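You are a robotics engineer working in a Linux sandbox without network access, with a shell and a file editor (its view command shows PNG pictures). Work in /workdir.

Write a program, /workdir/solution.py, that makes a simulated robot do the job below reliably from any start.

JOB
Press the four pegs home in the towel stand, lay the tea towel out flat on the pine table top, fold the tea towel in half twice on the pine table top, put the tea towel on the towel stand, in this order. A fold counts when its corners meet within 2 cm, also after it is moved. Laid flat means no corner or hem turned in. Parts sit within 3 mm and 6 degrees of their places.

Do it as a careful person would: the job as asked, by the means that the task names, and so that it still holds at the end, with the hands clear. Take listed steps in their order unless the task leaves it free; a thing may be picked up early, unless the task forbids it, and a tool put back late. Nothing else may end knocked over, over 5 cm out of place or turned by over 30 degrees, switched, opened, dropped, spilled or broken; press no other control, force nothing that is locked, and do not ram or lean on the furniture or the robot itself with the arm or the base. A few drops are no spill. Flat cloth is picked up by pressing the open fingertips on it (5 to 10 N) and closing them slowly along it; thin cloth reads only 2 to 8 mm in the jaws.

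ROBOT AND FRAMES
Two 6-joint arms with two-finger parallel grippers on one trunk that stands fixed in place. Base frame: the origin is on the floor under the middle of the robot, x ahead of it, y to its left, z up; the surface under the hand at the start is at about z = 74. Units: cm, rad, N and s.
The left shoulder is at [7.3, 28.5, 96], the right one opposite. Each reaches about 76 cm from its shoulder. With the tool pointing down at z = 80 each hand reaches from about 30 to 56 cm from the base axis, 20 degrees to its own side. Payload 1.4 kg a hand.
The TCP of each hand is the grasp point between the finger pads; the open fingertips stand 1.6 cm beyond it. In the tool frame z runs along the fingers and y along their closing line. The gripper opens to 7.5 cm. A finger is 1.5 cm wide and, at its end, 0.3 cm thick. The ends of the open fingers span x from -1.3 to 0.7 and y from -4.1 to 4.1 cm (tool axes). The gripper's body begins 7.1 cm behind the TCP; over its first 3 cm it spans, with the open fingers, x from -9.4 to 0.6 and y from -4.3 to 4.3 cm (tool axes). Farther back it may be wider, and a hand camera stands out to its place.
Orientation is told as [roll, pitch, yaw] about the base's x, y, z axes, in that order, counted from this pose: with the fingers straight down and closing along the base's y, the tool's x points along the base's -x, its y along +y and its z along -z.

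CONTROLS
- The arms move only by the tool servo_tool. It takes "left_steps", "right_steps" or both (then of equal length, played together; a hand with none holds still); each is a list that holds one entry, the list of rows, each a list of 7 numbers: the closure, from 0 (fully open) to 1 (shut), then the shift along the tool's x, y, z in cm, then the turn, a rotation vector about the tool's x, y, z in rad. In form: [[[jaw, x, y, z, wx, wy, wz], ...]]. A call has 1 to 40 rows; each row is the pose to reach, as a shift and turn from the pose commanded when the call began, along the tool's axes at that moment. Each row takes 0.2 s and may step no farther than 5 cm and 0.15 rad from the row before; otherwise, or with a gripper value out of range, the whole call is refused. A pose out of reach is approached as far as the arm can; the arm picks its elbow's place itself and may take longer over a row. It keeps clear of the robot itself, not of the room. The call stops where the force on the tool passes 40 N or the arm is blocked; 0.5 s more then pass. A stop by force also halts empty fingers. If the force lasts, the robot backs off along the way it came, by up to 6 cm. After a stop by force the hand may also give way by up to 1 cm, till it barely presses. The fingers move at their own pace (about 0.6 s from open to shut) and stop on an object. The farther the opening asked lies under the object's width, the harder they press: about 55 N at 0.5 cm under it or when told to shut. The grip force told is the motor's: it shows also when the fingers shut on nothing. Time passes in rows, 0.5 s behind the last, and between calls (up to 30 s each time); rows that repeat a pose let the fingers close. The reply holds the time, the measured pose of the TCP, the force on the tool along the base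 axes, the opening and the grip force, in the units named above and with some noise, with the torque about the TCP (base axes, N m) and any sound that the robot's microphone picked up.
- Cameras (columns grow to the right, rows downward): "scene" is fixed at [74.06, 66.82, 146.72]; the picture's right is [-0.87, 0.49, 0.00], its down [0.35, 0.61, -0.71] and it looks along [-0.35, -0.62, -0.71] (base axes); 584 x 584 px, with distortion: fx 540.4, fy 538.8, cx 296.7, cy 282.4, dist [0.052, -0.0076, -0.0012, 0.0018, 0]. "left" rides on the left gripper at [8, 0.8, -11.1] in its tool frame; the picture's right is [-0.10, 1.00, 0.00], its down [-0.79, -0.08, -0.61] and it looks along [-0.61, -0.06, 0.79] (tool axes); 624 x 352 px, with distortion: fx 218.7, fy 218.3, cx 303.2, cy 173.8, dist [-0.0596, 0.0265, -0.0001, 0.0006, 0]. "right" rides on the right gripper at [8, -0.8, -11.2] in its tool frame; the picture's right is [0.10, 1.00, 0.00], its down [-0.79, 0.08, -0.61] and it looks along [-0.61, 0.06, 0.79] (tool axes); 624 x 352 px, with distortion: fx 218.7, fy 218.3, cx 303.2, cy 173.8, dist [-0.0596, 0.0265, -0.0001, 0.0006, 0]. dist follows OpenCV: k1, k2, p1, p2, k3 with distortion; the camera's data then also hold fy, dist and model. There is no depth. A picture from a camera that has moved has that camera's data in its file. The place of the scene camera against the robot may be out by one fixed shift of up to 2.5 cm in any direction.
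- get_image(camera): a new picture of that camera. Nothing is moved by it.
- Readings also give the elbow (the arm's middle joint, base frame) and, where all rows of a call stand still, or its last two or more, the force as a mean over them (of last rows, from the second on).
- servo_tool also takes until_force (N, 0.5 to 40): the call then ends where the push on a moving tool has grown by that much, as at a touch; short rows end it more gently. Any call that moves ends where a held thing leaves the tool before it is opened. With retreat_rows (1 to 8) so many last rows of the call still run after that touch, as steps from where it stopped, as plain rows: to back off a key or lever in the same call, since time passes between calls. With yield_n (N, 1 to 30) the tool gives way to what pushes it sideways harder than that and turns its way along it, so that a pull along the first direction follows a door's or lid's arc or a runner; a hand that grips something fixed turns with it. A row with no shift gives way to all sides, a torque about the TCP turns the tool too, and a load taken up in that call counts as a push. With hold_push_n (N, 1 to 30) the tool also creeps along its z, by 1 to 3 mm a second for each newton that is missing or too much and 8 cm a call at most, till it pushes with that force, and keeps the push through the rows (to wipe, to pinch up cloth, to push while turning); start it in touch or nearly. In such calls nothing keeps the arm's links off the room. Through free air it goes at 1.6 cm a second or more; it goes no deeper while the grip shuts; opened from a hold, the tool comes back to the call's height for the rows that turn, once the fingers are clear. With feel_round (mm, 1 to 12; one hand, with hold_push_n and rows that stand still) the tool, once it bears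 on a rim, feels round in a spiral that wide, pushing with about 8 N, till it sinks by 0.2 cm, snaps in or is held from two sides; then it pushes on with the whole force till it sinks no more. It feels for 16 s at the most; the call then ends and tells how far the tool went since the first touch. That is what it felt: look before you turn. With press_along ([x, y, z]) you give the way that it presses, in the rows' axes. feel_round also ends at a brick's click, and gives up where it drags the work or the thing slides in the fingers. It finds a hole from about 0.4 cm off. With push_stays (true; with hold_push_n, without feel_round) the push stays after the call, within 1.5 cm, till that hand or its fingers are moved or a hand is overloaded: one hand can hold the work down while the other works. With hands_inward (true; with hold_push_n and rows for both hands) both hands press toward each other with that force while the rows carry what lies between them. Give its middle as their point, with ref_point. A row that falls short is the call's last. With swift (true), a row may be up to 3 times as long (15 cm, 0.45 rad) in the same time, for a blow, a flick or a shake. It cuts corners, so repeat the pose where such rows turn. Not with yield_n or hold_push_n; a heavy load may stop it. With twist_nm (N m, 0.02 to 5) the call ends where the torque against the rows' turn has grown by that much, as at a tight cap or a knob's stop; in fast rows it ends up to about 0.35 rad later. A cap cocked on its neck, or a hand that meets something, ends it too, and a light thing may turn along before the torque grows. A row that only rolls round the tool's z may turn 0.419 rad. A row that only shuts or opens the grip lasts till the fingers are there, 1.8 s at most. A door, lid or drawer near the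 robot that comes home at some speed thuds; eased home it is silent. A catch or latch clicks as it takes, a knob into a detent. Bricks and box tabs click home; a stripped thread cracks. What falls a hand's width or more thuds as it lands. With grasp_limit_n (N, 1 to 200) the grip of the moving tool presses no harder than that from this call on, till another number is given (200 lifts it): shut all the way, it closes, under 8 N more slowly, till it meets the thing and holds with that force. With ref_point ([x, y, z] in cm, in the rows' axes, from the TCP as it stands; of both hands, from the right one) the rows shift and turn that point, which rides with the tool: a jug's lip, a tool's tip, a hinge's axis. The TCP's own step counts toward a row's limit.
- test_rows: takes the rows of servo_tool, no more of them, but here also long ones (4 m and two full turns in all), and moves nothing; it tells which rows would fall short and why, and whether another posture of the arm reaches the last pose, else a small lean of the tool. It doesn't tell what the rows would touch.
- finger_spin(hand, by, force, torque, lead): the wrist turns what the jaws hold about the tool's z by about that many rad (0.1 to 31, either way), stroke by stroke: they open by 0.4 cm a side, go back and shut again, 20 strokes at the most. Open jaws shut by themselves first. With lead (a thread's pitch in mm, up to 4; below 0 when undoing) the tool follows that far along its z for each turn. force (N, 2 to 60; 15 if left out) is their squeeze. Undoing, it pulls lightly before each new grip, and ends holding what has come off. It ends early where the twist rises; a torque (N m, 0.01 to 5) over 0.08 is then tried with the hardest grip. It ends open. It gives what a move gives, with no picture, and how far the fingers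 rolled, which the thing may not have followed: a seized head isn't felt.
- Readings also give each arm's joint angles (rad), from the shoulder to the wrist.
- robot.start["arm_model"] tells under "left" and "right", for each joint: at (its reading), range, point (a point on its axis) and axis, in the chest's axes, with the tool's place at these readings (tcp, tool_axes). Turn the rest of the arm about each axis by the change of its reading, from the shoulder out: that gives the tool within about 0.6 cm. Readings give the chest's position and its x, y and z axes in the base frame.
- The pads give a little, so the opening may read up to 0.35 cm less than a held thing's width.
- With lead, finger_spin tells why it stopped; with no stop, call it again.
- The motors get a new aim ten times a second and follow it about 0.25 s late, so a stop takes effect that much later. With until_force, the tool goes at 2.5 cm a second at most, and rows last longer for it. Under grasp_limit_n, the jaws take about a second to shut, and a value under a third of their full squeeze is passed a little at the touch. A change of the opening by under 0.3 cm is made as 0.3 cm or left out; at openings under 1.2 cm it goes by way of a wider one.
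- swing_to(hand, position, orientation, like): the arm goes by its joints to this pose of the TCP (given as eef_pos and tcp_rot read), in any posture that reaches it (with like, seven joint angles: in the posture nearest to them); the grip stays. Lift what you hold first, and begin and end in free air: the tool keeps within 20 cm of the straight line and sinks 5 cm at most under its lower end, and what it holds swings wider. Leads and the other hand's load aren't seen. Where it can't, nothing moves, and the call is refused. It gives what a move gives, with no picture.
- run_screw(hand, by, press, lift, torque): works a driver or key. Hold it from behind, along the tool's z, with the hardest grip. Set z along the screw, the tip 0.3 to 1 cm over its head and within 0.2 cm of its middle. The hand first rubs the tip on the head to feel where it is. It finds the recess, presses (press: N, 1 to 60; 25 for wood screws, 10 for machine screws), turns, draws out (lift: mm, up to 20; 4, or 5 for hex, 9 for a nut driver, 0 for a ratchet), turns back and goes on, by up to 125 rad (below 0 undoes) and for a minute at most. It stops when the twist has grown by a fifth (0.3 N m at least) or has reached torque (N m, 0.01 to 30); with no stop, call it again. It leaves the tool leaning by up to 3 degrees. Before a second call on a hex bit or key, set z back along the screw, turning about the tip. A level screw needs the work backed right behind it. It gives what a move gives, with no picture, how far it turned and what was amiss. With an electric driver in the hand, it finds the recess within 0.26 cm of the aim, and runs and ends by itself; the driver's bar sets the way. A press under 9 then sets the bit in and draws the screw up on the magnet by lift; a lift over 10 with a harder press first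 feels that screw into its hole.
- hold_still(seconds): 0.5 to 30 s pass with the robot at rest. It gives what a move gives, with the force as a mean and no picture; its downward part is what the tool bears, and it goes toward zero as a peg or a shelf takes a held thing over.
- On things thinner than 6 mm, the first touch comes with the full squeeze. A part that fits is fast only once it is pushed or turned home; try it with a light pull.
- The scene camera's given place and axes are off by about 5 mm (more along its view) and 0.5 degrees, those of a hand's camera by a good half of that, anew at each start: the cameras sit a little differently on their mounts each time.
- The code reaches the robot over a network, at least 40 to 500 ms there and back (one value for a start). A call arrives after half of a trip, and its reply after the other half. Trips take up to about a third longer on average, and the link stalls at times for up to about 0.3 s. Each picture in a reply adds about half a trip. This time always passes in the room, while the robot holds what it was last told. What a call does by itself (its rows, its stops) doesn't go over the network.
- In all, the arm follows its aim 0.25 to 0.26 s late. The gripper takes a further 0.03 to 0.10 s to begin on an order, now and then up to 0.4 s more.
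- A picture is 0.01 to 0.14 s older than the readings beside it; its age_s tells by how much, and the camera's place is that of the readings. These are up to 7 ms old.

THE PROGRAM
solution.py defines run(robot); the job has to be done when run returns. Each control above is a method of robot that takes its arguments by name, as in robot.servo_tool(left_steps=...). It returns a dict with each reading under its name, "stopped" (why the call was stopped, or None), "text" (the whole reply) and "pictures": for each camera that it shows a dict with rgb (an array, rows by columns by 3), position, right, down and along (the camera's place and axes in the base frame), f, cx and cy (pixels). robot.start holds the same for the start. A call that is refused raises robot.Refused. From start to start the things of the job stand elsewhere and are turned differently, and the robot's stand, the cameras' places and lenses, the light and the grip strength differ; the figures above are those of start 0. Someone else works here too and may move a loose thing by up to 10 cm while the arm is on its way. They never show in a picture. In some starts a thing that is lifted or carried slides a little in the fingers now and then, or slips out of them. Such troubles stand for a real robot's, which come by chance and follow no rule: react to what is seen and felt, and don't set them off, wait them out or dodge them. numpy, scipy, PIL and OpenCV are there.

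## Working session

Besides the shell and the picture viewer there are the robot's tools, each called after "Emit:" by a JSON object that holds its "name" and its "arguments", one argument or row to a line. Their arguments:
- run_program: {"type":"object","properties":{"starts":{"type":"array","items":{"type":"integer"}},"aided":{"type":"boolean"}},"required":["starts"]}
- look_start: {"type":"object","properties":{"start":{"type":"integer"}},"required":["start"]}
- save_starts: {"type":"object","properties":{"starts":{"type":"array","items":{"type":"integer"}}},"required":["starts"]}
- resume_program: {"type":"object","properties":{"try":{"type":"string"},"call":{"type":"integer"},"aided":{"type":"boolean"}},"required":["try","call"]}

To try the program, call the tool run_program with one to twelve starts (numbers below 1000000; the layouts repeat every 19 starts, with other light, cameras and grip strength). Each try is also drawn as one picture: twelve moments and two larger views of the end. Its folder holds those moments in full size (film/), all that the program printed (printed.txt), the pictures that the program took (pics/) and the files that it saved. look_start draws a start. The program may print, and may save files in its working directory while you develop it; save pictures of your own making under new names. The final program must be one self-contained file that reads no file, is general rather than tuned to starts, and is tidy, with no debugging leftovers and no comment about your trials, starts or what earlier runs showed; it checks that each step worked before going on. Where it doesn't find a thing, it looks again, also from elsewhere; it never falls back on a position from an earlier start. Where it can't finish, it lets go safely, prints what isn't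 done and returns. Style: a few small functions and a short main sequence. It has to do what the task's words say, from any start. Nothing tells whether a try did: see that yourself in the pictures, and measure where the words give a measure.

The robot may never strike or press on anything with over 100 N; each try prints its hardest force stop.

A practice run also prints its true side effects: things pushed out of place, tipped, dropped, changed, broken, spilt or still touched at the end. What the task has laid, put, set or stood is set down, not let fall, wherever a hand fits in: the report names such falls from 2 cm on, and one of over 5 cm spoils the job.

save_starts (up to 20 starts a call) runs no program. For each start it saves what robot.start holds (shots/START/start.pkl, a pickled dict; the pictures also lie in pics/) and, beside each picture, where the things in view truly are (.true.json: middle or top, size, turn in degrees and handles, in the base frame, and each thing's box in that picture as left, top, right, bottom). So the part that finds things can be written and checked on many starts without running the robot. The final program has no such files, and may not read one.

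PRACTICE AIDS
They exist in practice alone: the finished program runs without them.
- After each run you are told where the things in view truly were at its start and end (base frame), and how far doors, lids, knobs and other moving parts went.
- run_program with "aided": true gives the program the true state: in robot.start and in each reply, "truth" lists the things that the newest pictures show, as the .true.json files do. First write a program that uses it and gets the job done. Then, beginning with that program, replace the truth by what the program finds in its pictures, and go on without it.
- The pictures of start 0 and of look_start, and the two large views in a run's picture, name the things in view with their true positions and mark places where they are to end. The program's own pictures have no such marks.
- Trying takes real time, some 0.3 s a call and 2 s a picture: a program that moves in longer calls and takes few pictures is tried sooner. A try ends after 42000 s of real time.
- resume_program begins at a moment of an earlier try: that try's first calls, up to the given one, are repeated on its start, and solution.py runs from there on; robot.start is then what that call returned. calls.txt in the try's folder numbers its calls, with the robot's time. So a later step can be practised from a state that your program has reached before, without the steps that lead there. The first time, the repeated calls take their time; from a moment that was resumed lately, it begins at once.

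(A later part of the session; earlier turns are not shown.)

```bash
cd /workdir && ls && wc -l src/*.py && cat src/p1_base.py src/p2_view.py src/p4_cloth.py
```

```text
__pycache__
build.sh
dev
pics
runs
shots
solution.py
src
start0
view
   79 src/p1_base.py
   93 src/p2_view.py
  114 src/p3_find.py
   74 src/p4_cloth.py
  186 src/p5_arm.py
   84 src/p6_cell.py
  178 src/p7_pegs.py
  315 src/p8_towel.py
   14 src/p9_main.py
 1137 total
"""Pegs into the towel stand, tea towel laid flat, folded twice and put on the stand."""
import contextlib
import copy
import itertools
import re
from functools import partial, reduce

import cv2
import numpy as np
from scipy.optimize import least_squares
from scipy.spatial.transform import Rotation

TABLE = 74.0
BOARD = TABLE + 1.7
BOARD_HALF, HOLE_HALF, HOLE_RADIUS = 14.0, 12.25, 0.92
PEG_LENGTH, PEG_RADIUS = 6.0, 0.9
TOWEL_LENGTH, TOWEL_WIDTH = 40.0, 34.0
TRAY = np.array([[4.5, 11, 0], [-4.5, 11, 0], [-4.5, -11, 0], [4.5, -11, 0]])
UP = np.array([0.0, 0.0, 1.0])
DOWN = np.diag([-1.0, 1.0, -1.0])
RANDOM = np.random.default_rng(0)


class Trouble(Exception):
    """A step could not be done."""


# ---------------------------------------------------------------- geometry

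def rot(vector):
    return Rotation.from_rotvec(np.array(vector, float)).as_matrix()


def rotvec(matrix):
    return Rotation.from_matrix(matrix).as_rotvec()


def norm(vector):
    return np.linalg.norm(vector, axis=-1)


def unit(vector):
    return vector / (norm(vector)[..., None] + 1e-9)


def at(point, z):
    return np.array([point[0], point[1], z], float)


def way(degrees):
    """The level direction with this heading."""
    angle = np.radians(degrees)
    return np.stack([np.cos(angle), np.sin(angle), 0 * angle], -1)


def heading(vector):
    return np.degrees(np.arctan2(vector[1], vector[0]))


def motion(pivot, vector):
    """The turn by a rotation vector about pivot, as a 4 x 4 matrix."""
    matrix = np.eye(4)
    matrix[:3, :3] = rot(vector)
    matrix[:3, 3] = pivot - matrix[:3, :3] @ pivot
    return matrix


def moved(matrix, point, axes):
    return matrix[:3, :3] @ point + matrix[:3, 3], matrix[:3, :3] @ axes


def lean(towards, degrees):
    """The turn that swings downward fingers towards a heading."""
    return rot(way(towards - 90.0) * np.radians(degrees))


def hand(facing):
    """Fingers straight down, the hand's camera looking towards this heading."""
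    return rot(UP * np.radians(facing)) @ DOWN


# ---------------------------------------------------------------- pictures

class View:
    """A picture with the place of its camera."""

    def __init__(self, picture):
        self.rgb = picture["rgb"].astype(np.float32)
        self.eye = np.array(picture["position"], float)
        self.axes = np.array([picture[k] for k in ("right", "down", "along")], float)
        self.focal, self.middle = np.array([picture["f"], picture["fy"]]), np.array([picture["cx"], picture["cy"]])
        self.dist = picture["dist"]
        self.hidden = np.zeros(self.rgb.shape[:2], np.uint8)

    def corrected(self, error, shift=0.0):
        view, (eye, axes) = copy.copy(self), moved(error, self.eye, self.axes.T)
        view.eye, view.axes = eye + shift, axes.T
        return view

    def project(self, points):
        local = (np.asarray(points) - self.eye) @ self.axes.T
        depth = np.maximum(local[..., 2], 1e-3)
        x, y = np.clip(local[..., 0] / depth, -3, 3), np.clip(local[..., 1] / depth, -3, 3)
        k1, k2, p1, p2, k3 = self.dist
        r2 = np.minimum(x * x + y * y, 3.5)
        gain = 1 + r2 * (k1 + r2 * (k2 + r2 * k3))
        u = x * gain + 2 * p1 * x * y + p2 * (r2 + 2 * x * x)
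        v = y * gain + 2 * p2 * x * y + p1 * (r2 + 2 * y * y)
        return np.stack([u, v], -1) * self.focal + self.middle

    def slide(self, points, z):
        """The points moved along their lines of sight to the height z."""
        rays = np.asarray(points) - self.eye
        return self.eye + rays * (z - self.eye[2]) / rays[..., 2:]

    def hide(self, points, margin=7):
        """Marks the convex hull of the points as not to be looked at."""
        hull = cv2.convexHull(np.round(self.project(points)).astype(np.int32))
        cv2.fillConvexPoly(self.hidden, hull, 1)
        cv2.polylines(self.hidden, [hull], True, 1, margin)

    def tones(self, blur):
        """The blurred colours over the brightness around them; not a number where hidden."""
        around = cv2.blur(cv2.blur(self.rgb.mean(2), (31, 31)), (31, 31)) + 20
        tones = cv2.GaussianBlur(self.rgb, (0, 0), blur) / around[..., None]
        tones[self.hidden > 0] = np.nan
        return tones


def sample(image, pixels):
    pixels = pixels.astype(np.float32)
    return cv2.remap(image, pixels[..., 0], pixels[..., 1], cv2.INTER_LINEAR, borderValue=(np.nan,) * 4)


def edge_merit(view, outlines, merit, blur):
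    """How well each point of each convex outline lies on an edge; merit judges the tones inside and outside."""
    pixels, tones = view.project(outlines), view.tones(blur)
    outward = unit(np.gradient(pixels, axis=1)[..., ::-1] * [1, -1])
    sense = np.sign(((pixels - pixels.mean(1, keepdims=True)) * outward).sum((1, 2)))
    outward *= 1.4 * blur * sense[:, None, None]
    return np.nan_to_num(merit(sample(tones, pixels - outward), sample(tones, pixels + outward)))


def fit(view, outline, merit, guess, spread, blur=2.0, count=3000):
    """Searches guess +- spread for the values whose outline lies best on edges. Gives them and their merit."""
    guess, spread = np.array(guess, float), np.array(spread, float)
    tries = guess + spread * RANDOM.uniform(-1, 1, (count, len(guess)))
    for width in np.geomspace(blur, 0.8, 9):
        merits = edge_merit(view, outline(tries), merit, width).mean(1)
        best = tries[np.argsort(-merits)[:24]]
        pick = RANDOM.integers(0, len(best), (3, 600))
        tries = best[pick[0] // 2] + 0.6 * (best[pick[1]] - best[pick[2]])
        tries += 0.008 * width * spread * RANDOM.normal(size=tries.shape)
        tries = np.clip(np.r_[best, tries], guess - spread, guess + spread)
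    note(view, outline(best[:1])[0], merits.max(), best[0])
    return best[0], merits.max()


def black_inside(inside, outside):
    return np.tanh(np.maximum(0.8 - inside.sum(-1) / (outside.sum(-1) + 1e-3), 0) / 0.3)


def browner_inside(inside, outside):
    return np.tanh((outside - inside) @ [-0.1, 0.6, 0.5] / 0.2)


def any_edge(inside, outside):
    return np.tanh(norm(outside - inside) / 0.4)


def note(*a):
    pass


# ---------------------------------------------------------------- finding the towel and room to fold it

def redness(view, points):
    """How much redder than the rest of the view it is at these points; not a number where they aren't seen."""
    red, green, blue = np.moveaxis(cv2.GaussianBlur(view.rgb, (0, 0), 0.6) + 12, -1, 0)
    image = np.where(view.hidden, np.nan, np.log(red * blue / green ** 2))
    return sample(image - np.nanpercentile(image, 30), view.project(points))


def towel_rim(views, middle, half, pitch):
    """The outline of the largest red patch within half of middle and at its height, and which points of it are sure.

    Later views fill in what the first one doesn't show."""
    steps = np.arange(-half, half, pitch)
    grid = middle + np.stack([*np.meshgrid(steps, steps), np.zeros((len(steps), len(steps)))], -1)
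    red = reduce(lambda old, new: np.where(np.isnan(old), new, old), [redness(view, grid) for view in views])
    stripes = cv2.getStructuringElement(cv2.MORPH_ELLIPSE, (int(2.4 / pitch) | 1,) * 2)
    limit = max(0.55 * np.median(np.append(red[red > 0.3], 0.3)), 0.24)
    mask = cv2.morphologyEx(cv2.medianBlur(np.uint8(red > limit), 3), cv2.MORPH_CLOSE, stripes)
    patches = cv2.findContours(mask, cv2.RETR_EXTERNAL, cv2.CHAIN_APPROX_NONE)[0]
    columns, rows = max(patches, key=cv2.contourArea, default=np.zeros((0, 1, 2), int))[:, 0].T
    unseen = cv2.dilate(np.uint8(np.isnan(red)), np.ones((7, 7)), borderValue=1)
    return grid[rows, columns], unseen[rows, columns] == 0


def find_towel(views, z):
    """The towel's corners, anticlockwise from the near left one, and the area it covers; or None."""
    rim, sure = towel_rim(views, np.array([62, 0, z]), 58, 0.2)
    if len(rim) < 200 or not sure.all():
        return None
    corners = rim[(rim @ way(135 + 90 * np.arange(4)).T).argmax(0)]
    for k in 3 * [0, 1, 2, 3]:
        corners[k] = rim[(rim @ np.cross(corners[k - 3] - corners[k - 1], UP)).argmax()]
    nearest = np.argmin((corners + np.roll(corners, -1, 0))[:, 0])
    return np.roll(corners, -nearest, 0), cv2.contourArea(np.float32(rim[:, :2]))


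def find_corner(view, guess, inward, spread=4.0):
    """Where two hems meet near guess and at its height, with the cloth lying towards inward; or None.

    The hems tell where the corner belongs even if its tip curls. The tip as it shows is given too."""
    rim, sure = towel_rim([view], guess, spread + 8, 0.08)
    rim = rim[sure]
    near = rim[norm(rim - guess) < spread]
    if len(near) == 0:
        return None
    tip, normals, levels = near[np.argmin(near @ way(inward))], [], []
    for side in (-1, 1):
        hem = rim[(abs(norm(rim - tip) - 4) < 2.5) & ((rim - tip) @ way(inward + 90 * side) > 0)]
        if len(hem) < 25:
            return None
        dx, dy, x, y = cv2.fitLine(np.float32(hem[:, :2]), cv2.DIST_L1, 0, 0.01, 0.01).ravel()
        normals.append([-dy, dx])
        levels.append(y * dx - x * dy)
    return at(np.linalg.solve(normals, levels), guess[2]) if abs(np.linalg.det(normals)) > 0.6 else tip, tip


def find_tray(view):
    """The corners of the empty tray, or None."""
    rim = np.concatenate([np.linspace(a, b, 14)[1:-1] for a, b in zip(TRAY, np.roll(TRAY, -1, 0))])
    found, merit = fit(view, lambda v: on_board(v, rim), black_inside, [40, -27, TABLE + 1, 0, 0, 0],
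                       [10, 15, 0, 25, 0, 0], blur=5, count=9000)
    return on_board(found[None], TRAY)[0] if merit > 0.4 else None


def find_edge(view):
    """How far ahead the table's near edge is, or None."""
    def outline(v):
        return np.array([[(x, y, TABLE) for y in range(-30, -4)] + [(90, 0, TABLE)] for x in v[:, 0]])

    found, merit = fit(view, outline, lambda inside, outside: black_inside(outside, inside), [31], [8], count=200)
    return found[0] if merit > 0.3 else None
```

```bash
cd /workdir && cat src/p5_arm.py src/p6_cell.py src/p9_main.py
```

```text
# ---------------------------------------------------------------- the arms

FINGER, OPENING = 1.6, 7.5
STIFFNESS = 1900.0, 7800.0, 7800.0


class Arm:
    """One arm. A pose is a pair of the TCP's place and the tool's axes, corrected for the wrist's measured twist."""

    def __init__(self, robot, side):
        self.robot, self.side, self.state = robot, side, robot.start
        self.root = at(robot.start["arm_model"][side]["point"][0], robot.start["chest position"][2])
        self.twist, self.jaw = np.zeros(3), float(self.width() < 7)
        self.command, self.sounds = self.reading(), ""

    def width(self):
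        return self.state[self.side + "_gripper_width"]

    def reading(self):
        turn = Rotation.from_euler("xyz", self.state[self.side + "_tcp_rot"]).as_matrix() @ DOWN
        return np.array(self.state[self.side + "_eef_pos"], float), turn

    def joints(self, point, turn):
        """For a pose: the places of shoulder, wrist and hub, and the axes of the two joints between the last two."""
        hub = point - 16.55 * turn[:, 2] - 4.4 * turn[:, 0]
        out = unit(at(hub - self.root, 0))
        across = np.cross(UP, out)
        down = unit(turn[:, 2] - across * (turn[:, 2] @ across))
        return self.root + 2 * out, hub - 7.4 * down, hub, across, np.cross(across, down)

    def reaches(self, point, turn, margin=1.5):
        point, turn = self.as_read(point, turn)
        shoulder, wrist, hub, across, back = self.joints(point, turn)
        span, out = min(norm(wrist - shoulder), 51.5), np.cross(across, UP)
        forearm = np.arctan2((wrist - shoulder)[2], (wrist - shoulder) @ out) - np.arccos((span - 62 / span) / 50.4)
        pitch = np.arctan2((hub - wrist) @ out, (wrist - hub)[2])
        return span < 51.45 - margin and forearm - pitch < 0.17 and back @ turn[:, 0] > np.cos(2.0)

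    def error(self, point, turn, twist):
        """What takes a pose as read to the true one if the wrist's joints are off by twist.

        The readings are right in place, though not in angle, for fingers that point straight down ahead."""
        def bend(point, turn):
            _, wrist, hub, across, back = self.joints(point, turn)
            return motion(wrist, twist[1] * across) @ motion(hub, twist[0] * back + twist[2] * turn[:, 2])

        ahead, error = self.root + [35, 0, -15], bend(point, turn)
        error[:3, 3] += ahead - moved(bend(ahead, DOWN), ahead, DOWN)[0]
        return error

    def as_true(self, point, turn):
        return moved(self.error(point, turn, self.twist), point, turn)

    def as_read(self, point, turn):
        pose = point, turn
        for _ in range(2):
            pose = moved(np.linalg.inv(self.error(*pose, self.twist)), point, turn)
        return pose

    def pose(self):
        return self.as_true(*self.reading())

    def tip(self):
        point, turn = self.pose()
        return point + FINGER * turn[:, 2]

    def goal(self):
        return self.as_true(*self.command)

    def outward(self, point, tilt):
        """The pose at point whose fingers lean away from the shoulder by tilt."""
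        facing = heading(np.asarray(point) - self.root)
        return np.array(point, float), lean(facing, tilt) @ hand(facing)

    def least_tilt(self, point, least=5):
        return next((t for t in range(least, 60, 2) if self.reaches(*self.outward(point, t))), 60)

    def placed(self, tip, turn, towards=None, margins=(2.5, 1.0)):
        """The pose with the fingertips at tip, turned so but leaning as much as the reach asks for."""
        towards = heading(tip - self.root) if towards is None else towards
        for margin, tilt in itertools.product(margins, sorted(range(-30, 70, 2), key=abs)):
            if self.reaches(*tip_at(tip, lean(towards, tilt) @ turn), margin):
                return tip_at(tip, lean(towards, tilt) @ turn)
        return tip_at(tip, turn)

    def can_take(self, *poses):
        """Whether the arm gets through these poses without meeting the robot."""
        rows = copy.copy(self).rows(poses, [])
        return "would fall short" not in self.robot.test_rows(**{self.side + "_steps": rows})["text"]

    def pressing(self, point, turn, force):
        """The pose to command so that the soft joints press straight down with force at this pose."""
        shoulder, wrist = self.joints(point, turn)[:2]
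        pose = point, turn
        for pivot, stiffness in zip((wrist, self.state[self.side + "_elbow"], shoulder), STIFFNESS):
            pose = moved(motion(pivot, np.cross(point - pivot, -force * UP) / stiffness), *pose)
        return pose

    def rows(self, poses, jaws):
        (origin, axes), rows = self.command, []
        for k, pose in enumerate(poses):
            point, turn = self.command = self.as_read(*pose)
            self.jaw = jaws[k] if k < len(jaws) else self.jaw
            rows.append([self.jaw, *(axes.T @ (point - origin)), *rotvec(axes.T @ turn)])
        return [rows]

    def move(self, *poses, **options):
        move({self: poses}, **options)

    def grip(self, jaw):
        self.move(self.goal(), jaw=jaw)

    def shift(self, vector, **options):
        point, turn = self.goal()
        self.move((point + vector, turn), **options)

    def anchor(self):
        """In free air: makes the commanded pose known again."""
        point, turn = self.command = self.reading()
        angles = Rotation.from_matrix(turn @ DOWN).as_euler("xyz")
        self.state = self.robot.swing_to(hand=self.side, position=list(point), orientation=list(angles),
                                         like=self.state[self.side + "_joint angles"])

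    def look(self):
        view = View(self.robot.get_image(camera=self.side)["pictures"][self.side])
        point, turn = self.reading()
        parts = [itertools.product((-9, -0.2), (-5.3, 5.3), (-7, -10))]
        for side in (-1, 1):
            inner = side * self.width() / 2
            parts.append([*itertools.product((-1.3, 0.8), (inner, inner + side * 0.4), [1.8]),
                          *itertools.product((-4, 0.8), (inner, inner + side * 2.6), [-6]),
                          *itertools.product((-9, 0.5), (inner - side * 2, inner + side * 2.6), [-7.5])])
        for part in parts:
            view.hide(point + np.array(list(part)) @ turn.T)
        return view.corrected(self.error(point, turn, self.twist))


def play(paths, jaws=None, **options):
    """Runs one row for each pose of each arm's path, with the jaws listed for it. Gives the rows left, and why."""
    count = max(map(len, paths.values()))
    for first in range(0, count, 40):
        steps = {arm.side + "_steps": arm.rows(path[first:first + 40], (jaws or {}).get(arm, [])[first:])
                 for arm, path in paths.items()}
        reply = next(iter(paths)).robot.servo_tool(**steps, **options)
        for arm in paths:
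            arm.state = reply
            arm.sounds += reply.get("heard") or ""
        why = reply["stopped"] or next((f"{key}: {reply[key]}" for key in reply if "out of reach" in key), None)
        if why:
            for arm in paths:
                arm.command = arm.reading()
            row = re.search(r"row (\d+)", why)
            return max(count - first - int(row[1] if row else 1), 1), why
    return 0, None


def tip_at(tip, turn):
    return tip - FINGER * turn[:, 2], turn


def between(first, last, share):
    return first[0] + share * (last[0] - first[0]), first[1] @ rot(share * rotvec(first[1].T @ last[1]))


def move(stations, jaw=None, step=4.0, rest=1, patience=3):
    """Takes the arms together through their lists of poses, in straight lines; goes on after a harmless stop."""
    paths = {arm: [arm.goal()] for arm in stations}
    for poses in zip(*stations.values()):
        legs = [(path[-1], pose) for path, pose in zip(paths.values(), poses)]
        count = 1 + int(max(max(norm(b[0] - a[0]) / step, norm(rotvec(a[1].T @ b[1])) / 0.13) for a, b in legs))
        for path, leg in zip(paths.values(), legs):
            path += [between(*leg, (i + 1) / count) for i in range(count)]
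    left, why = play({arm: path[1:] + path[-1:] * rest for arm, path in paths.items()},
                     None if jaw is None else {arm: [jaw] for arm in paths})
    if why and max(norm(arm.goal()[0] - path[-1][0]) for arm, path in paths.items()) + 2 * ("reach" not in why) > 1:
        patience -= 1 if "reach" in why or "left the tool" in why else 2
        if patience < 0:
            raise Trouble(why)
        move({arm: path[-max(left - rest, 1):] for arm, path in paths.items()}, None, step + 0.1, rest, patience)


def together(*stations, **options):
    """Moves the arms through stations that each give a pose for every arm."""
    move({arm: [station[arm] for station in stations] for arm in stations[0]}, **options)


# ---------------------------------------------------------------- the workplace

class Cell:
    """Both arms, the scene camera and what is known of the stand."""

    def __init__(self, robot):
        self.robot, self.left, self.right = robot, Arm(robot, "left"), Arm(robot, "right")
        self.scene_error, self.stand = (np.eye(4), np.zeros(3)), None

    def scene(self):
        return View(self.robot.get_image(camera="scene")["pictures"]["scene"]).corrected(*self.scene_error)

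    def park(self, *arms, jaw=None):
        move({arm: [arm.outward(at([29, 0.85 * arm.root[1]], 99), 10)] for arm in arms}, jaw)

    def stand_views(self):
        yield self.scene()
        for place, tilt in (([30, 26, 104], 20), ([36, 42, 106], 25), ([38, 14, 102], 20)):
            self.left.move(self.left.outward(place, tilt))
            yield self.left.look()

    def locate_stand(self):
        for view in self.stand_views():
            self.stand = find_stand(view)
            if self.stand is not None:
                return self.stand
        raise Trouble("the stand is not to be seen")


def sight_holes(view, tilt):
    board = fit_board(view, tilt)
    guesses = [] if board is None else on_board(board[None], square([0, 0, 0], HOLE_HALF, 0))[0]
    holes = [find_hole(view, guess, 1.6, least=0.25) for guess in guesses]
    return np.array([hole for hole in holes if hole is not None]).reshape(-1, 3)


def solve_mounts(stand, sightings):
    """Fits the stand, a twist for each of the three cameras and a shift for each picture to the holes seen."""
    def misses(values):
        holes = square(values[:3], HOLE_HALF, BOARD)
        twists, shifts = values[3:12].reshape(3, 3), values[12:].reshape(-1, 3)
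        errors = [twists / [[0.008], [0.07], [0.07]]]
        for (camera, error, view, seen), shift in zip(sightings, shifts):
            nearest = holes[norm(seen[:, None] - square(stand, HOLE_HALF, BOARD)).argmin(1)]
            errors += [(view.corrected(error(twists[camera]), shift).project(nearest) - view.project(seen)) / 0.5,
                       shift / (0.3 if camera else 1.5)]
        return np.concatenate([np.ravel(error) for error in errors])

    result = least_squares(misses, np.r_[stand, np.zeros(9 + 3 * len(sightings))], loss="soft_l1", x_scale="jac")
    log('shifts', result.x[15:])
    return result.x[:3], result.x[3:12].reshape(3, 3), result.x[12:15], result.cost


def calibrate(cell):
    """Measures from the stand's holes how the scene camera and the wrists truly sit."""
    left, right = cell.left, cell.right
    for veer in (0, -14, 14):
        cell.park(left, right, jaw=1.0)
        stand, sightings = cell.locate_stand(), []
        for arm, place, tilt in ((right, [35, stand[1] - 32, 100], 32), (right, [42, stand[1] - 29, 94], 42),
                                 (left, [30, stand[1] - 9, 101], 17), (left, [35, stand[1] + 10, 97], 20)):
            if arm is left:
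                cell.park(right)
            facing = heading(at(stand, 0) - place) + veer
            arm.move((np.array(place), lean(facing, tilt) @ hand(facing)))
            view = arm.look()
            sightings.append((1 + (arm is right), partial(arm.error, *arm.reading()), view, sight_holes(view, 8)))
        cell.park(left)
        view = cell.scene()
        sightings.insert(0, (0, partial(motion, view.eye), view, sight_holes(view, 0)))
        stand, twists, shift, cost = solve_mounts(stand, sightings)
        counts = [len(sighting[3]) for sighting in sightings]
        log("calibration", stand, np.degrees(twists), shift, cost, counts, truth('towel stand')[:1] and truth('towel stand')[0]['centre'])
        if cost < 45 and min(sum(counts[1:3]), sum(counts[3:])) >= 5:
            cell.stand, cell.scene_error = stand, (motion(view.eye, twists[0]), shift)
            left.twist, right.twist = twists[1:]
            return
    raise Trouble("the cameras could not be matched to the stand")


def log(*a):
    pass


def towel_stages(cell):
    spot = folding_spot(cell)
    corner, course = fold_once(cell, spot, lay_flat(cell))
    corner, course = fold_again(cell, spot, corner, course)
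    put_on_stand(cell, corner, course)


def run(robot):
    cell = Cell(robot)
    calibrate(cell)
    press_pegs(cell)
    towel_stages(cell)
```

```bash
cd /workdir && cat src/p8_towel.py
```

```text
# ---------------------------------------------------------------- taking and leaving cloth

def holds_cloth(arm):
    return 0.06 < arm.width() < 0.9


def check_held(*arms):
    if not all(map(holds_cloth, arms)):
        raise Trouble("the towel slipped out of the fingers")


def sight_corner(arm, guess, inward, facing):
    """Looks from straight above for the corner near guess. Gives where its hems meet, and its tip."""
    for height, aside in ((8, 0), (13, 2), (13, -3)):
        tip = at(guess, TABLE + height) + 3 * way(facing) + (1 + aside) * way(inward)
        arm.move(arm.placed(tip, lean(facing, -10) @ hand(facing), margins=[1.0]), jaw=0.5)
        found = find_corner(arm.look(), guess, inward, 4 + abs(aside))
        if found is not None:
            return found
    raise Trouble("a corner of the towel is not to be seen")


def pinch_pose(arm, edge, inward, facing, inset, gap=0.8):
    """One fingertip on the table just outside the cloth's edge, the other on the cloth; and the jaw for that."""
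    middle = at(edge, TABLE) + (inset - gap) / 2 * way(inward)
    for tilt in sorted(range(-20, 42, 2), key=abs):
        turn = lean(inward, 3) @ lean(facing, tilt) @ hand(facing)
        point = middle - FINGER * turn[:, 2] - np.interp(tilt, [-8, 0, 8], [-0.3, 0.17, 0.65]) * turn[:, 0]
        if arm.reaches(point, turn) and arm.reaches(point + 3 * UP, turn):
            return point, turn, 1 - (inset + gap) / OPENING
    raise Trouble("a corner of the towel is out of reach")


def close_slowly(arm, pose):
    play({arm: [pose] * 6}, {arm: np.linspace(arm.jaw, 1, 6)[1:]})


def pinch(arm, point, turn, jaw):
    """Presses the open fingertips down, closes them along the cloth and lifts it a little."""
    arm.move(*((point + h * UP, turn) for h in (6, 2.5, 1.5)), jaw=jaw)
    point = point - 0.6 * at(arm.pose()[0] - point, 0)
    press = arm.pressing(point - 0.3 * UP, turn, 8)
    arm.move((point + 0.7 * UP, turn), press, step=1.5)
    close_slowly(arm, press)
    arm.move((point + 2 * UP, turn), step=2, jaw=1.0)
    return holds_cloth(arm)


def pinch_corner(arm, guess, inward, facing):
    for inset in (2.7, 2.9, 3.1, 2.7):
        corner, _ = sight_corner(arm, guess, inward, facing)
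        if pinch(arm, *pinch_pose(arm, corner, inward, facing, inset)):
            return
    raise Trouble("the towel could not be pinched up")


def steepest(arm, tip, inward, side):
    """The turn that leans the fingers at tip farthest towards inward while the hand keeps off the robot."""
    for tilt in range(40, 10, -3):
        turn = lean(inward, tilt) @ hand(inward + side)
        if arm.can_take(*(tip_at(at(tip, z) - way(inward), turn) for z in (TABLE + 6, TABLE))):
            break
    return turn


def settle(poses):
    """Takes up most of what the soft joints leave of the way to these poses."""
    together({arm: (point - 0.8 * (arm.pose()[0] - point), turn) for arm, (point, turn) in poses.items()})


def grip_overhang(arm, corner, inward, side, inset):
    """Takes all the layers of a corner that juts over the table's edge by their faces."""
    tip = at(corner, TABLE + 0.2) + inset * way(inward)
    turn = steepest(arm, tip, inward, side)
    arm.move(*(tip_at(tip - way(inward) + h * UP, turn) for h in (6, 0.3)), tip_at(tip, turn), jaw=0.05, step=1.5)
    settle({arm: tip_at(tip, turn)})
    close_slowly(arm, arm.goal())
    return turn


def let_go(*arms):
    """Opens a little and backs off along the corners that were held, which lays them down."""
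    together({arm: arm.goal() for arm in arms}, jaw=0.72)
    paths = {}
    for arm in arms:
        point, turn = arm.goal()
        out, upright = unit(at(-turn[:, 1] * np.sign(turn[2, 1]), 0)), hand(heading(-turn[:, 0]))
        tip = point + FINGER * turn[:, 2] + 3 * out
        paths[arm] = [arm.placed(tip + 0.6 * UP, between((tip, turn), (tip, upright), 0.5)[1]),
                      arm.placed(tip + 8 * UP, upright)]
    move(paths, step=1.5)


def lay_onto(tips, course):
    """Brings the held corners back against course and down, with the fingertips to their places, and lets go."""
    for ahead, height in ((6, 6.5), (2.5, 3.2), (0, 1.4)):
        poses = {arm: arm.placed(at(tip, TABLE + height) + ahead * way(course), turn, margins=[1.0])
                 for arm, (tip, turn) in tips.items()}
        together(poses, step=1.5)
    settle(poses)
    check_held(*tips)
    let_go(*tips)


# ---------------------------------------------------------------- the towel

SPREAD_AT, SPREAD_COURSE = np.array([46.0, -21.0, TABLE]), 12
FOLD_COURSE = 70
OVERHANG = 2.6


def locate_towel(cell, z=TABLE):
    """The towel's corners, anticlockwise from the near left one, and the area it covers."""
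    cell.park(cell.left, cell.right)
    views = [cell.scene()]
    for arm, place, tilt in ((cell.right, [46, -24, 103], 40), (cell.right, [36, -30, 98], 10),
                             (cell.left, [38, 22, 101], 20), (None, None, None)):
        found = find_towel(views, z)
        if found is not None:
            return found
        if arm is not None:
            arm.move(arm.placed(np.array(place), lean(0, tilt) @ hand(0)))
            views.append(arm.look())
            cell.park(arm)
    raise Trouble("the towel is not to be seen")


def course_of(corners):
    """The heading from the towel's near hem to its far one."""
    return heading(corners[2:].sum(0) - corners[:2].sum(0))


def lies_flat(corners, area):
    sides = norm(corners - np.roll(corners, -1, 0)) - [TOWEL_WIDTH, TOWEL_LENGTH] * 2
    return sides.min() > -2.2 and area > 0.92 * TOWEL_WIDTH * TOWEL_LENGTH


def shake_out(cell):
    """Swings the towel forward by its near corners and draws it back down on the table."""
    left, right, course = cell.left, cell.right, SPREAD_COURSE
    half = (TOWEL_WIDTH / 2 - 1.2) * way(course + 90)

    def held(ahead, height, forward=None):
        if forward is None:
            forward = min(np.interp(ahead, [-10, 28], [58, 88]), np.interp(height, [20, 33, 41], [55, 80, 90]))
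        middle, side = SPREAD_AT + ahead * way(course) + height * UP, 12 + 23 * min(height / 20, 1)
        turns = (lean(course, forward) @ lean(course - 90, tilt) @ hand(course - 90) for tilt in (side, 0))
        return {arm: arm.placed(middle + sign * half, turn, course, [1.0])
                for arm, sign, turn in zip((left, right), (1, -1), turns)}

    def low(ahead, height, tilt):
        middle = SPREAD_AT + ahead * way(course) + height * UP
        turn = lean(course, 45) @ lean(course - 90, 12) @ hand(course - 90)
        return {left: left.placed(middle + half, turn, course, [1.0]),
                right: right.placed(middle - half, lean(course + 45, tilt) @ hand(course - 45))}

    together(held(3, 20, 20), held(0, 44), held(-8, 44), step=2.5, rest=8)
    check_held(left, right)
    swing = [held(*place) for place in ((4, 44), (17, 43), (28, 41), (28, 41), (28, 33), (26, 24), (23, 22))]
    play({arm: [station[arm] for station in swing] for arm in (left, right)}, swift=True)
    together(held(14, 19, 45), low(7, 12, 29), low(2.5, 6, 19), low(0, 1.5, 15), step=3)
    together({arm: arm.goal() for arm in (left, right)}, jaw=0.6)
    together({arm: (arm.goal()[0] + 8 * UP, arm.goal()[1]) for arm in (left, right)}, step=2)


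def take_gathered(cell, corners):
    """Both hands take the near corners. The left one, at the end of its reach, takes the hem beside its corner."""
    left, right, course = cell.left, cell.right, course_of(corners)
    for inset in (2.8, 3.0, 3.2, 2.8):
        _, tip = sight_corner(right, corners[0], course - 45, course + 20)
        cell.park(right)
        if pinch(left, *pinch_pose(left, tip + 1.6 * way(course - 90), course + 10, course - 80, inset, 1.0)):
            return pinch_corner(right, corners[1], course + 50, course - 40)
        cell.park(left)
    raise Trouble("the towel could not be pinched up")


def lay_flat(cell):
    corners, _ = locate_towel(cell)
    for _ in range(3):
        take_gathered(cell, corners)
        shake_out(cell)
        corners, area = locate_towel(cell)
        if lies_flat(corners, area):
            return corners
    raise Trouble("the towel does not lie flat")


def folding_spot(cell):
    """The place beyond the table's near edge for the towel's corners, with room between the tray and the stand."""
    for x in (41, 46):
        cell.right.move(cell.right.placed(np.array([x, -25, 97]), lean(90, -12) @ hand(90)))
        view = cell.right.look()
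        edge, tray = find_edge(view), find_tray(view)
        if edge is not None and tray is not None:
            break
    else:
        raise Trouble("the table's edge and the tray are not to be seen")
    cell.park(cell.right)
    across = way(FOLD_COURSE)
    least = (tray @ across).max() + 4
    most = (square(cell.locate_stand(), BOARD_HALF, TABLE) @ across).min() - TOWEL_LENGTH / 2 - 3.5
    x = edge - OVERHANG
    return np.array([x, (min(least, most) - x * across[0]) / across[1], TABLE])


def fold_once(cell, spot, corners):
    """Lifts the towel by its near corners, trails its other half on the table and lays the corners on that."""
    left, right = cell.left, cell.right
    near_left, near_right, first = *corners[:2], course_of(corners)
    pinch_corner(left, near_left, first - 45, first - 135)
    left.shift(1.5 * way(first - 45))
    pinch_corner(right, near_right, first + 45, first - 45)

    def held(middle, course, ahead, height, forward, askew=0):
        middle, half = middle + ahead * way(course) + height * UP, (TOWEL_WIDTH / 2 - 1.3) * way(course + 90)
        return {left: left.placed(middle + half, lean(1.9 * first - 0.9 * course, 0.8 * forward)
                                  @ hand(course - 90 - askew)),
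                right: right.placed(middle - half, lean(course, forward) @ hand(course - 90 + askew))}

    course, start = FOLD_COURSE, (near_left + near_right) / 2
    middle = spot + TOWEL_WIDTH / 2 * way(course - 90) + [-1.8, 0.7, 0]
    together(held(start, first, 4, 20, 20), held((start + middle) / 2, (first + course) / 2, -2, 42, 45), step=2.5)
    for _ in range(4):
        together(held(middle, course, 3, 36, 40), held(middle, course, -5, 42, 40), step=2.5, rest=3)
        together(*(held(middle, course, *place) for place in (
            (-5, 40.3, 40), (5, 36.5, 40), (12.5, 30.5, 40), (19, 24, 40), (23.5, 18, 35), (13.5, 13, 20, 14))), step=2)
        check_held(left, right)
        found = [find_corner(left.look(), spot, course - 45, 6),
                 find_corner(right.look(), spot + TOWEL_WIDTH * way(course - 90), course + 45, 6)]
        if all(corner is not None and norm(corner[0] - corner[1]) < 1 for corner in found):
            (near, _), (far, _) = found
            if abs(near[0] - spot[0]) < 0.7 and abs(near[1] - spot[1]) < 2 and abs(norm(far - near) - TOWEL_WIDTH) < 1.2:
                break
            middle = middle + 0.6 * (spot - near)
    else:
        raise Trouble("the towel's lower half does not come to lie straight")
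    course = heading(far - near) + 90
    tip = near + 2.5 * way(course - 45)
    lay_onto({left: (tip, steepest(left, tip, course - 45, -95)),
              right: (far + 2.0 * way(course + 45), lean(course + 45, 40) @ hand(course - 45))}, course)
    return near, course - 90


def grip_strip(cell, corner, course):
    """The right hand takes the two corners at the table's edge, the left one the crease beside them."""
    left, right, inward = cell.left, cell.right, min(course + 45, 22)
    cell.park(left)
    corner, _ = sight_corner(right, corner, course + 45, inward + 90)
    turn = grip_overhang(right, corner, inward, 90, 2.8)
    right.move(tip_at(at(right.tip(), TABLE + 1.0), turn))
    check_held(right)
    end = at(corner, TABLE + 0.6) + (TOWEL_LENGTH / 2 - 0.6) * way(course + 90)
    pinch_corner(left, end, course - 35, course + 55)
    return inward, turn


def fold_again(cell, spot, corner, course):
    """Hangs the once folded towel over the table's edge, draws it up again and lays its ends together there."""
    left, right = cell.left, cell.right
    inward, turn = grip_strip(cell, corner, course)
    span, course = (left.tip() - right.tip()) @ way(course + 90) + 0.9, FOLD_COURSE - 84

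    def held(ahead, height, skew=0):
        tip = spot + ahead * way(course) + 2.2 * way(course + 90) + height * UP
        return {right: right.placed(tip, lean(course + 90, 30) @ hand(course + 100), margins=[1.5]),
                left: left.placed(tip + span * way(course + 90) - skew * way(course),
                                  lean(course - 90, 30) @ hand(course + 75))}

    spot, pull = spot - 1.2 * way(90), 28
    together(held(6, 10), step=2.5)
    for _ in range(4):
        together(held(4, 24), held(-5, 34), step=2.5, rest=3)
        together(held(-5, 25), held(3, 24), held(12, 20, 0.5), held(20, 13, 0.8), held(pull, 6, 0.8),
                 held(23, 10), held(18, 12.5), held(12, 10.5), step=2)
        check_held(left, right)
        found = [find_corner(right.look(), spot, course + 45, 6),
                 find_corner(left.look(), spot + 0.5 * UP + (TOWEL_LENGTH / 2 - 1) * way(course + 90), course - 45, 6)]
        if all(corner is not None for corner in found):
            (corner, _), (end, _) = found
            if abs(corner[0] - spot[0]) < 0.7:
                break
            pull += spot[0] - corner[0]
    else:
        raise Trouble("the towel's lower half does not come to lie at the table's edge")
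    course = heading(end - corner) - 90
    lay_onto({right: (corner + 3.6 * way(inward), turn),
              left: (end + 3.0 * way(course - 35), lean(course - 35, 25) @ hand(course + 55))}, course)
    return corner, course


def put_on_stand(cell, corner, course):
    """The left hand takes all four corners, hangs the towel over the stand and lays it down towards itself."""
    arm, inward = cell.left, min(course + 45, 15)
    cell.park(arm)
    cell.right.move(cell.right.outward([32, -42, 94], 0))
    stand = cell.locate_stand()
    corner, _ = sight_corner(arm, corner, course + 45, inward - 90)
    grip_overhang(arm, corner, inward, -90, 3.2)
    check_held(arm)

    def held(place, ahead, height, forward):
        course = place[2]
        return arm.placed(at(place, BOARD + height) + ahead * way(course), lean(course, forward) @ hand(course - 90))

    start = at(arm.tip(), inward)
    arm.move(held(start, 2, 3, 35), held(start, 6, 10, 20), held(start, 12, 30, 20), step=2.5)
    arm.move(held(stand, 14, 33, 30), held(stand, 15, 27, 30), step=2.5, rest=4)
    check_held(arm)
    arm.move(*(held(stand, *place) for place in (
        (14, 24, 30), (9, 21, 25), (3, 15, 20), (-3, 8, 25), (-6.5, 3.5, 35), (-8, 1.2, 42))), step=2)
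    let_go(arm)
    cell.park(arm)
```

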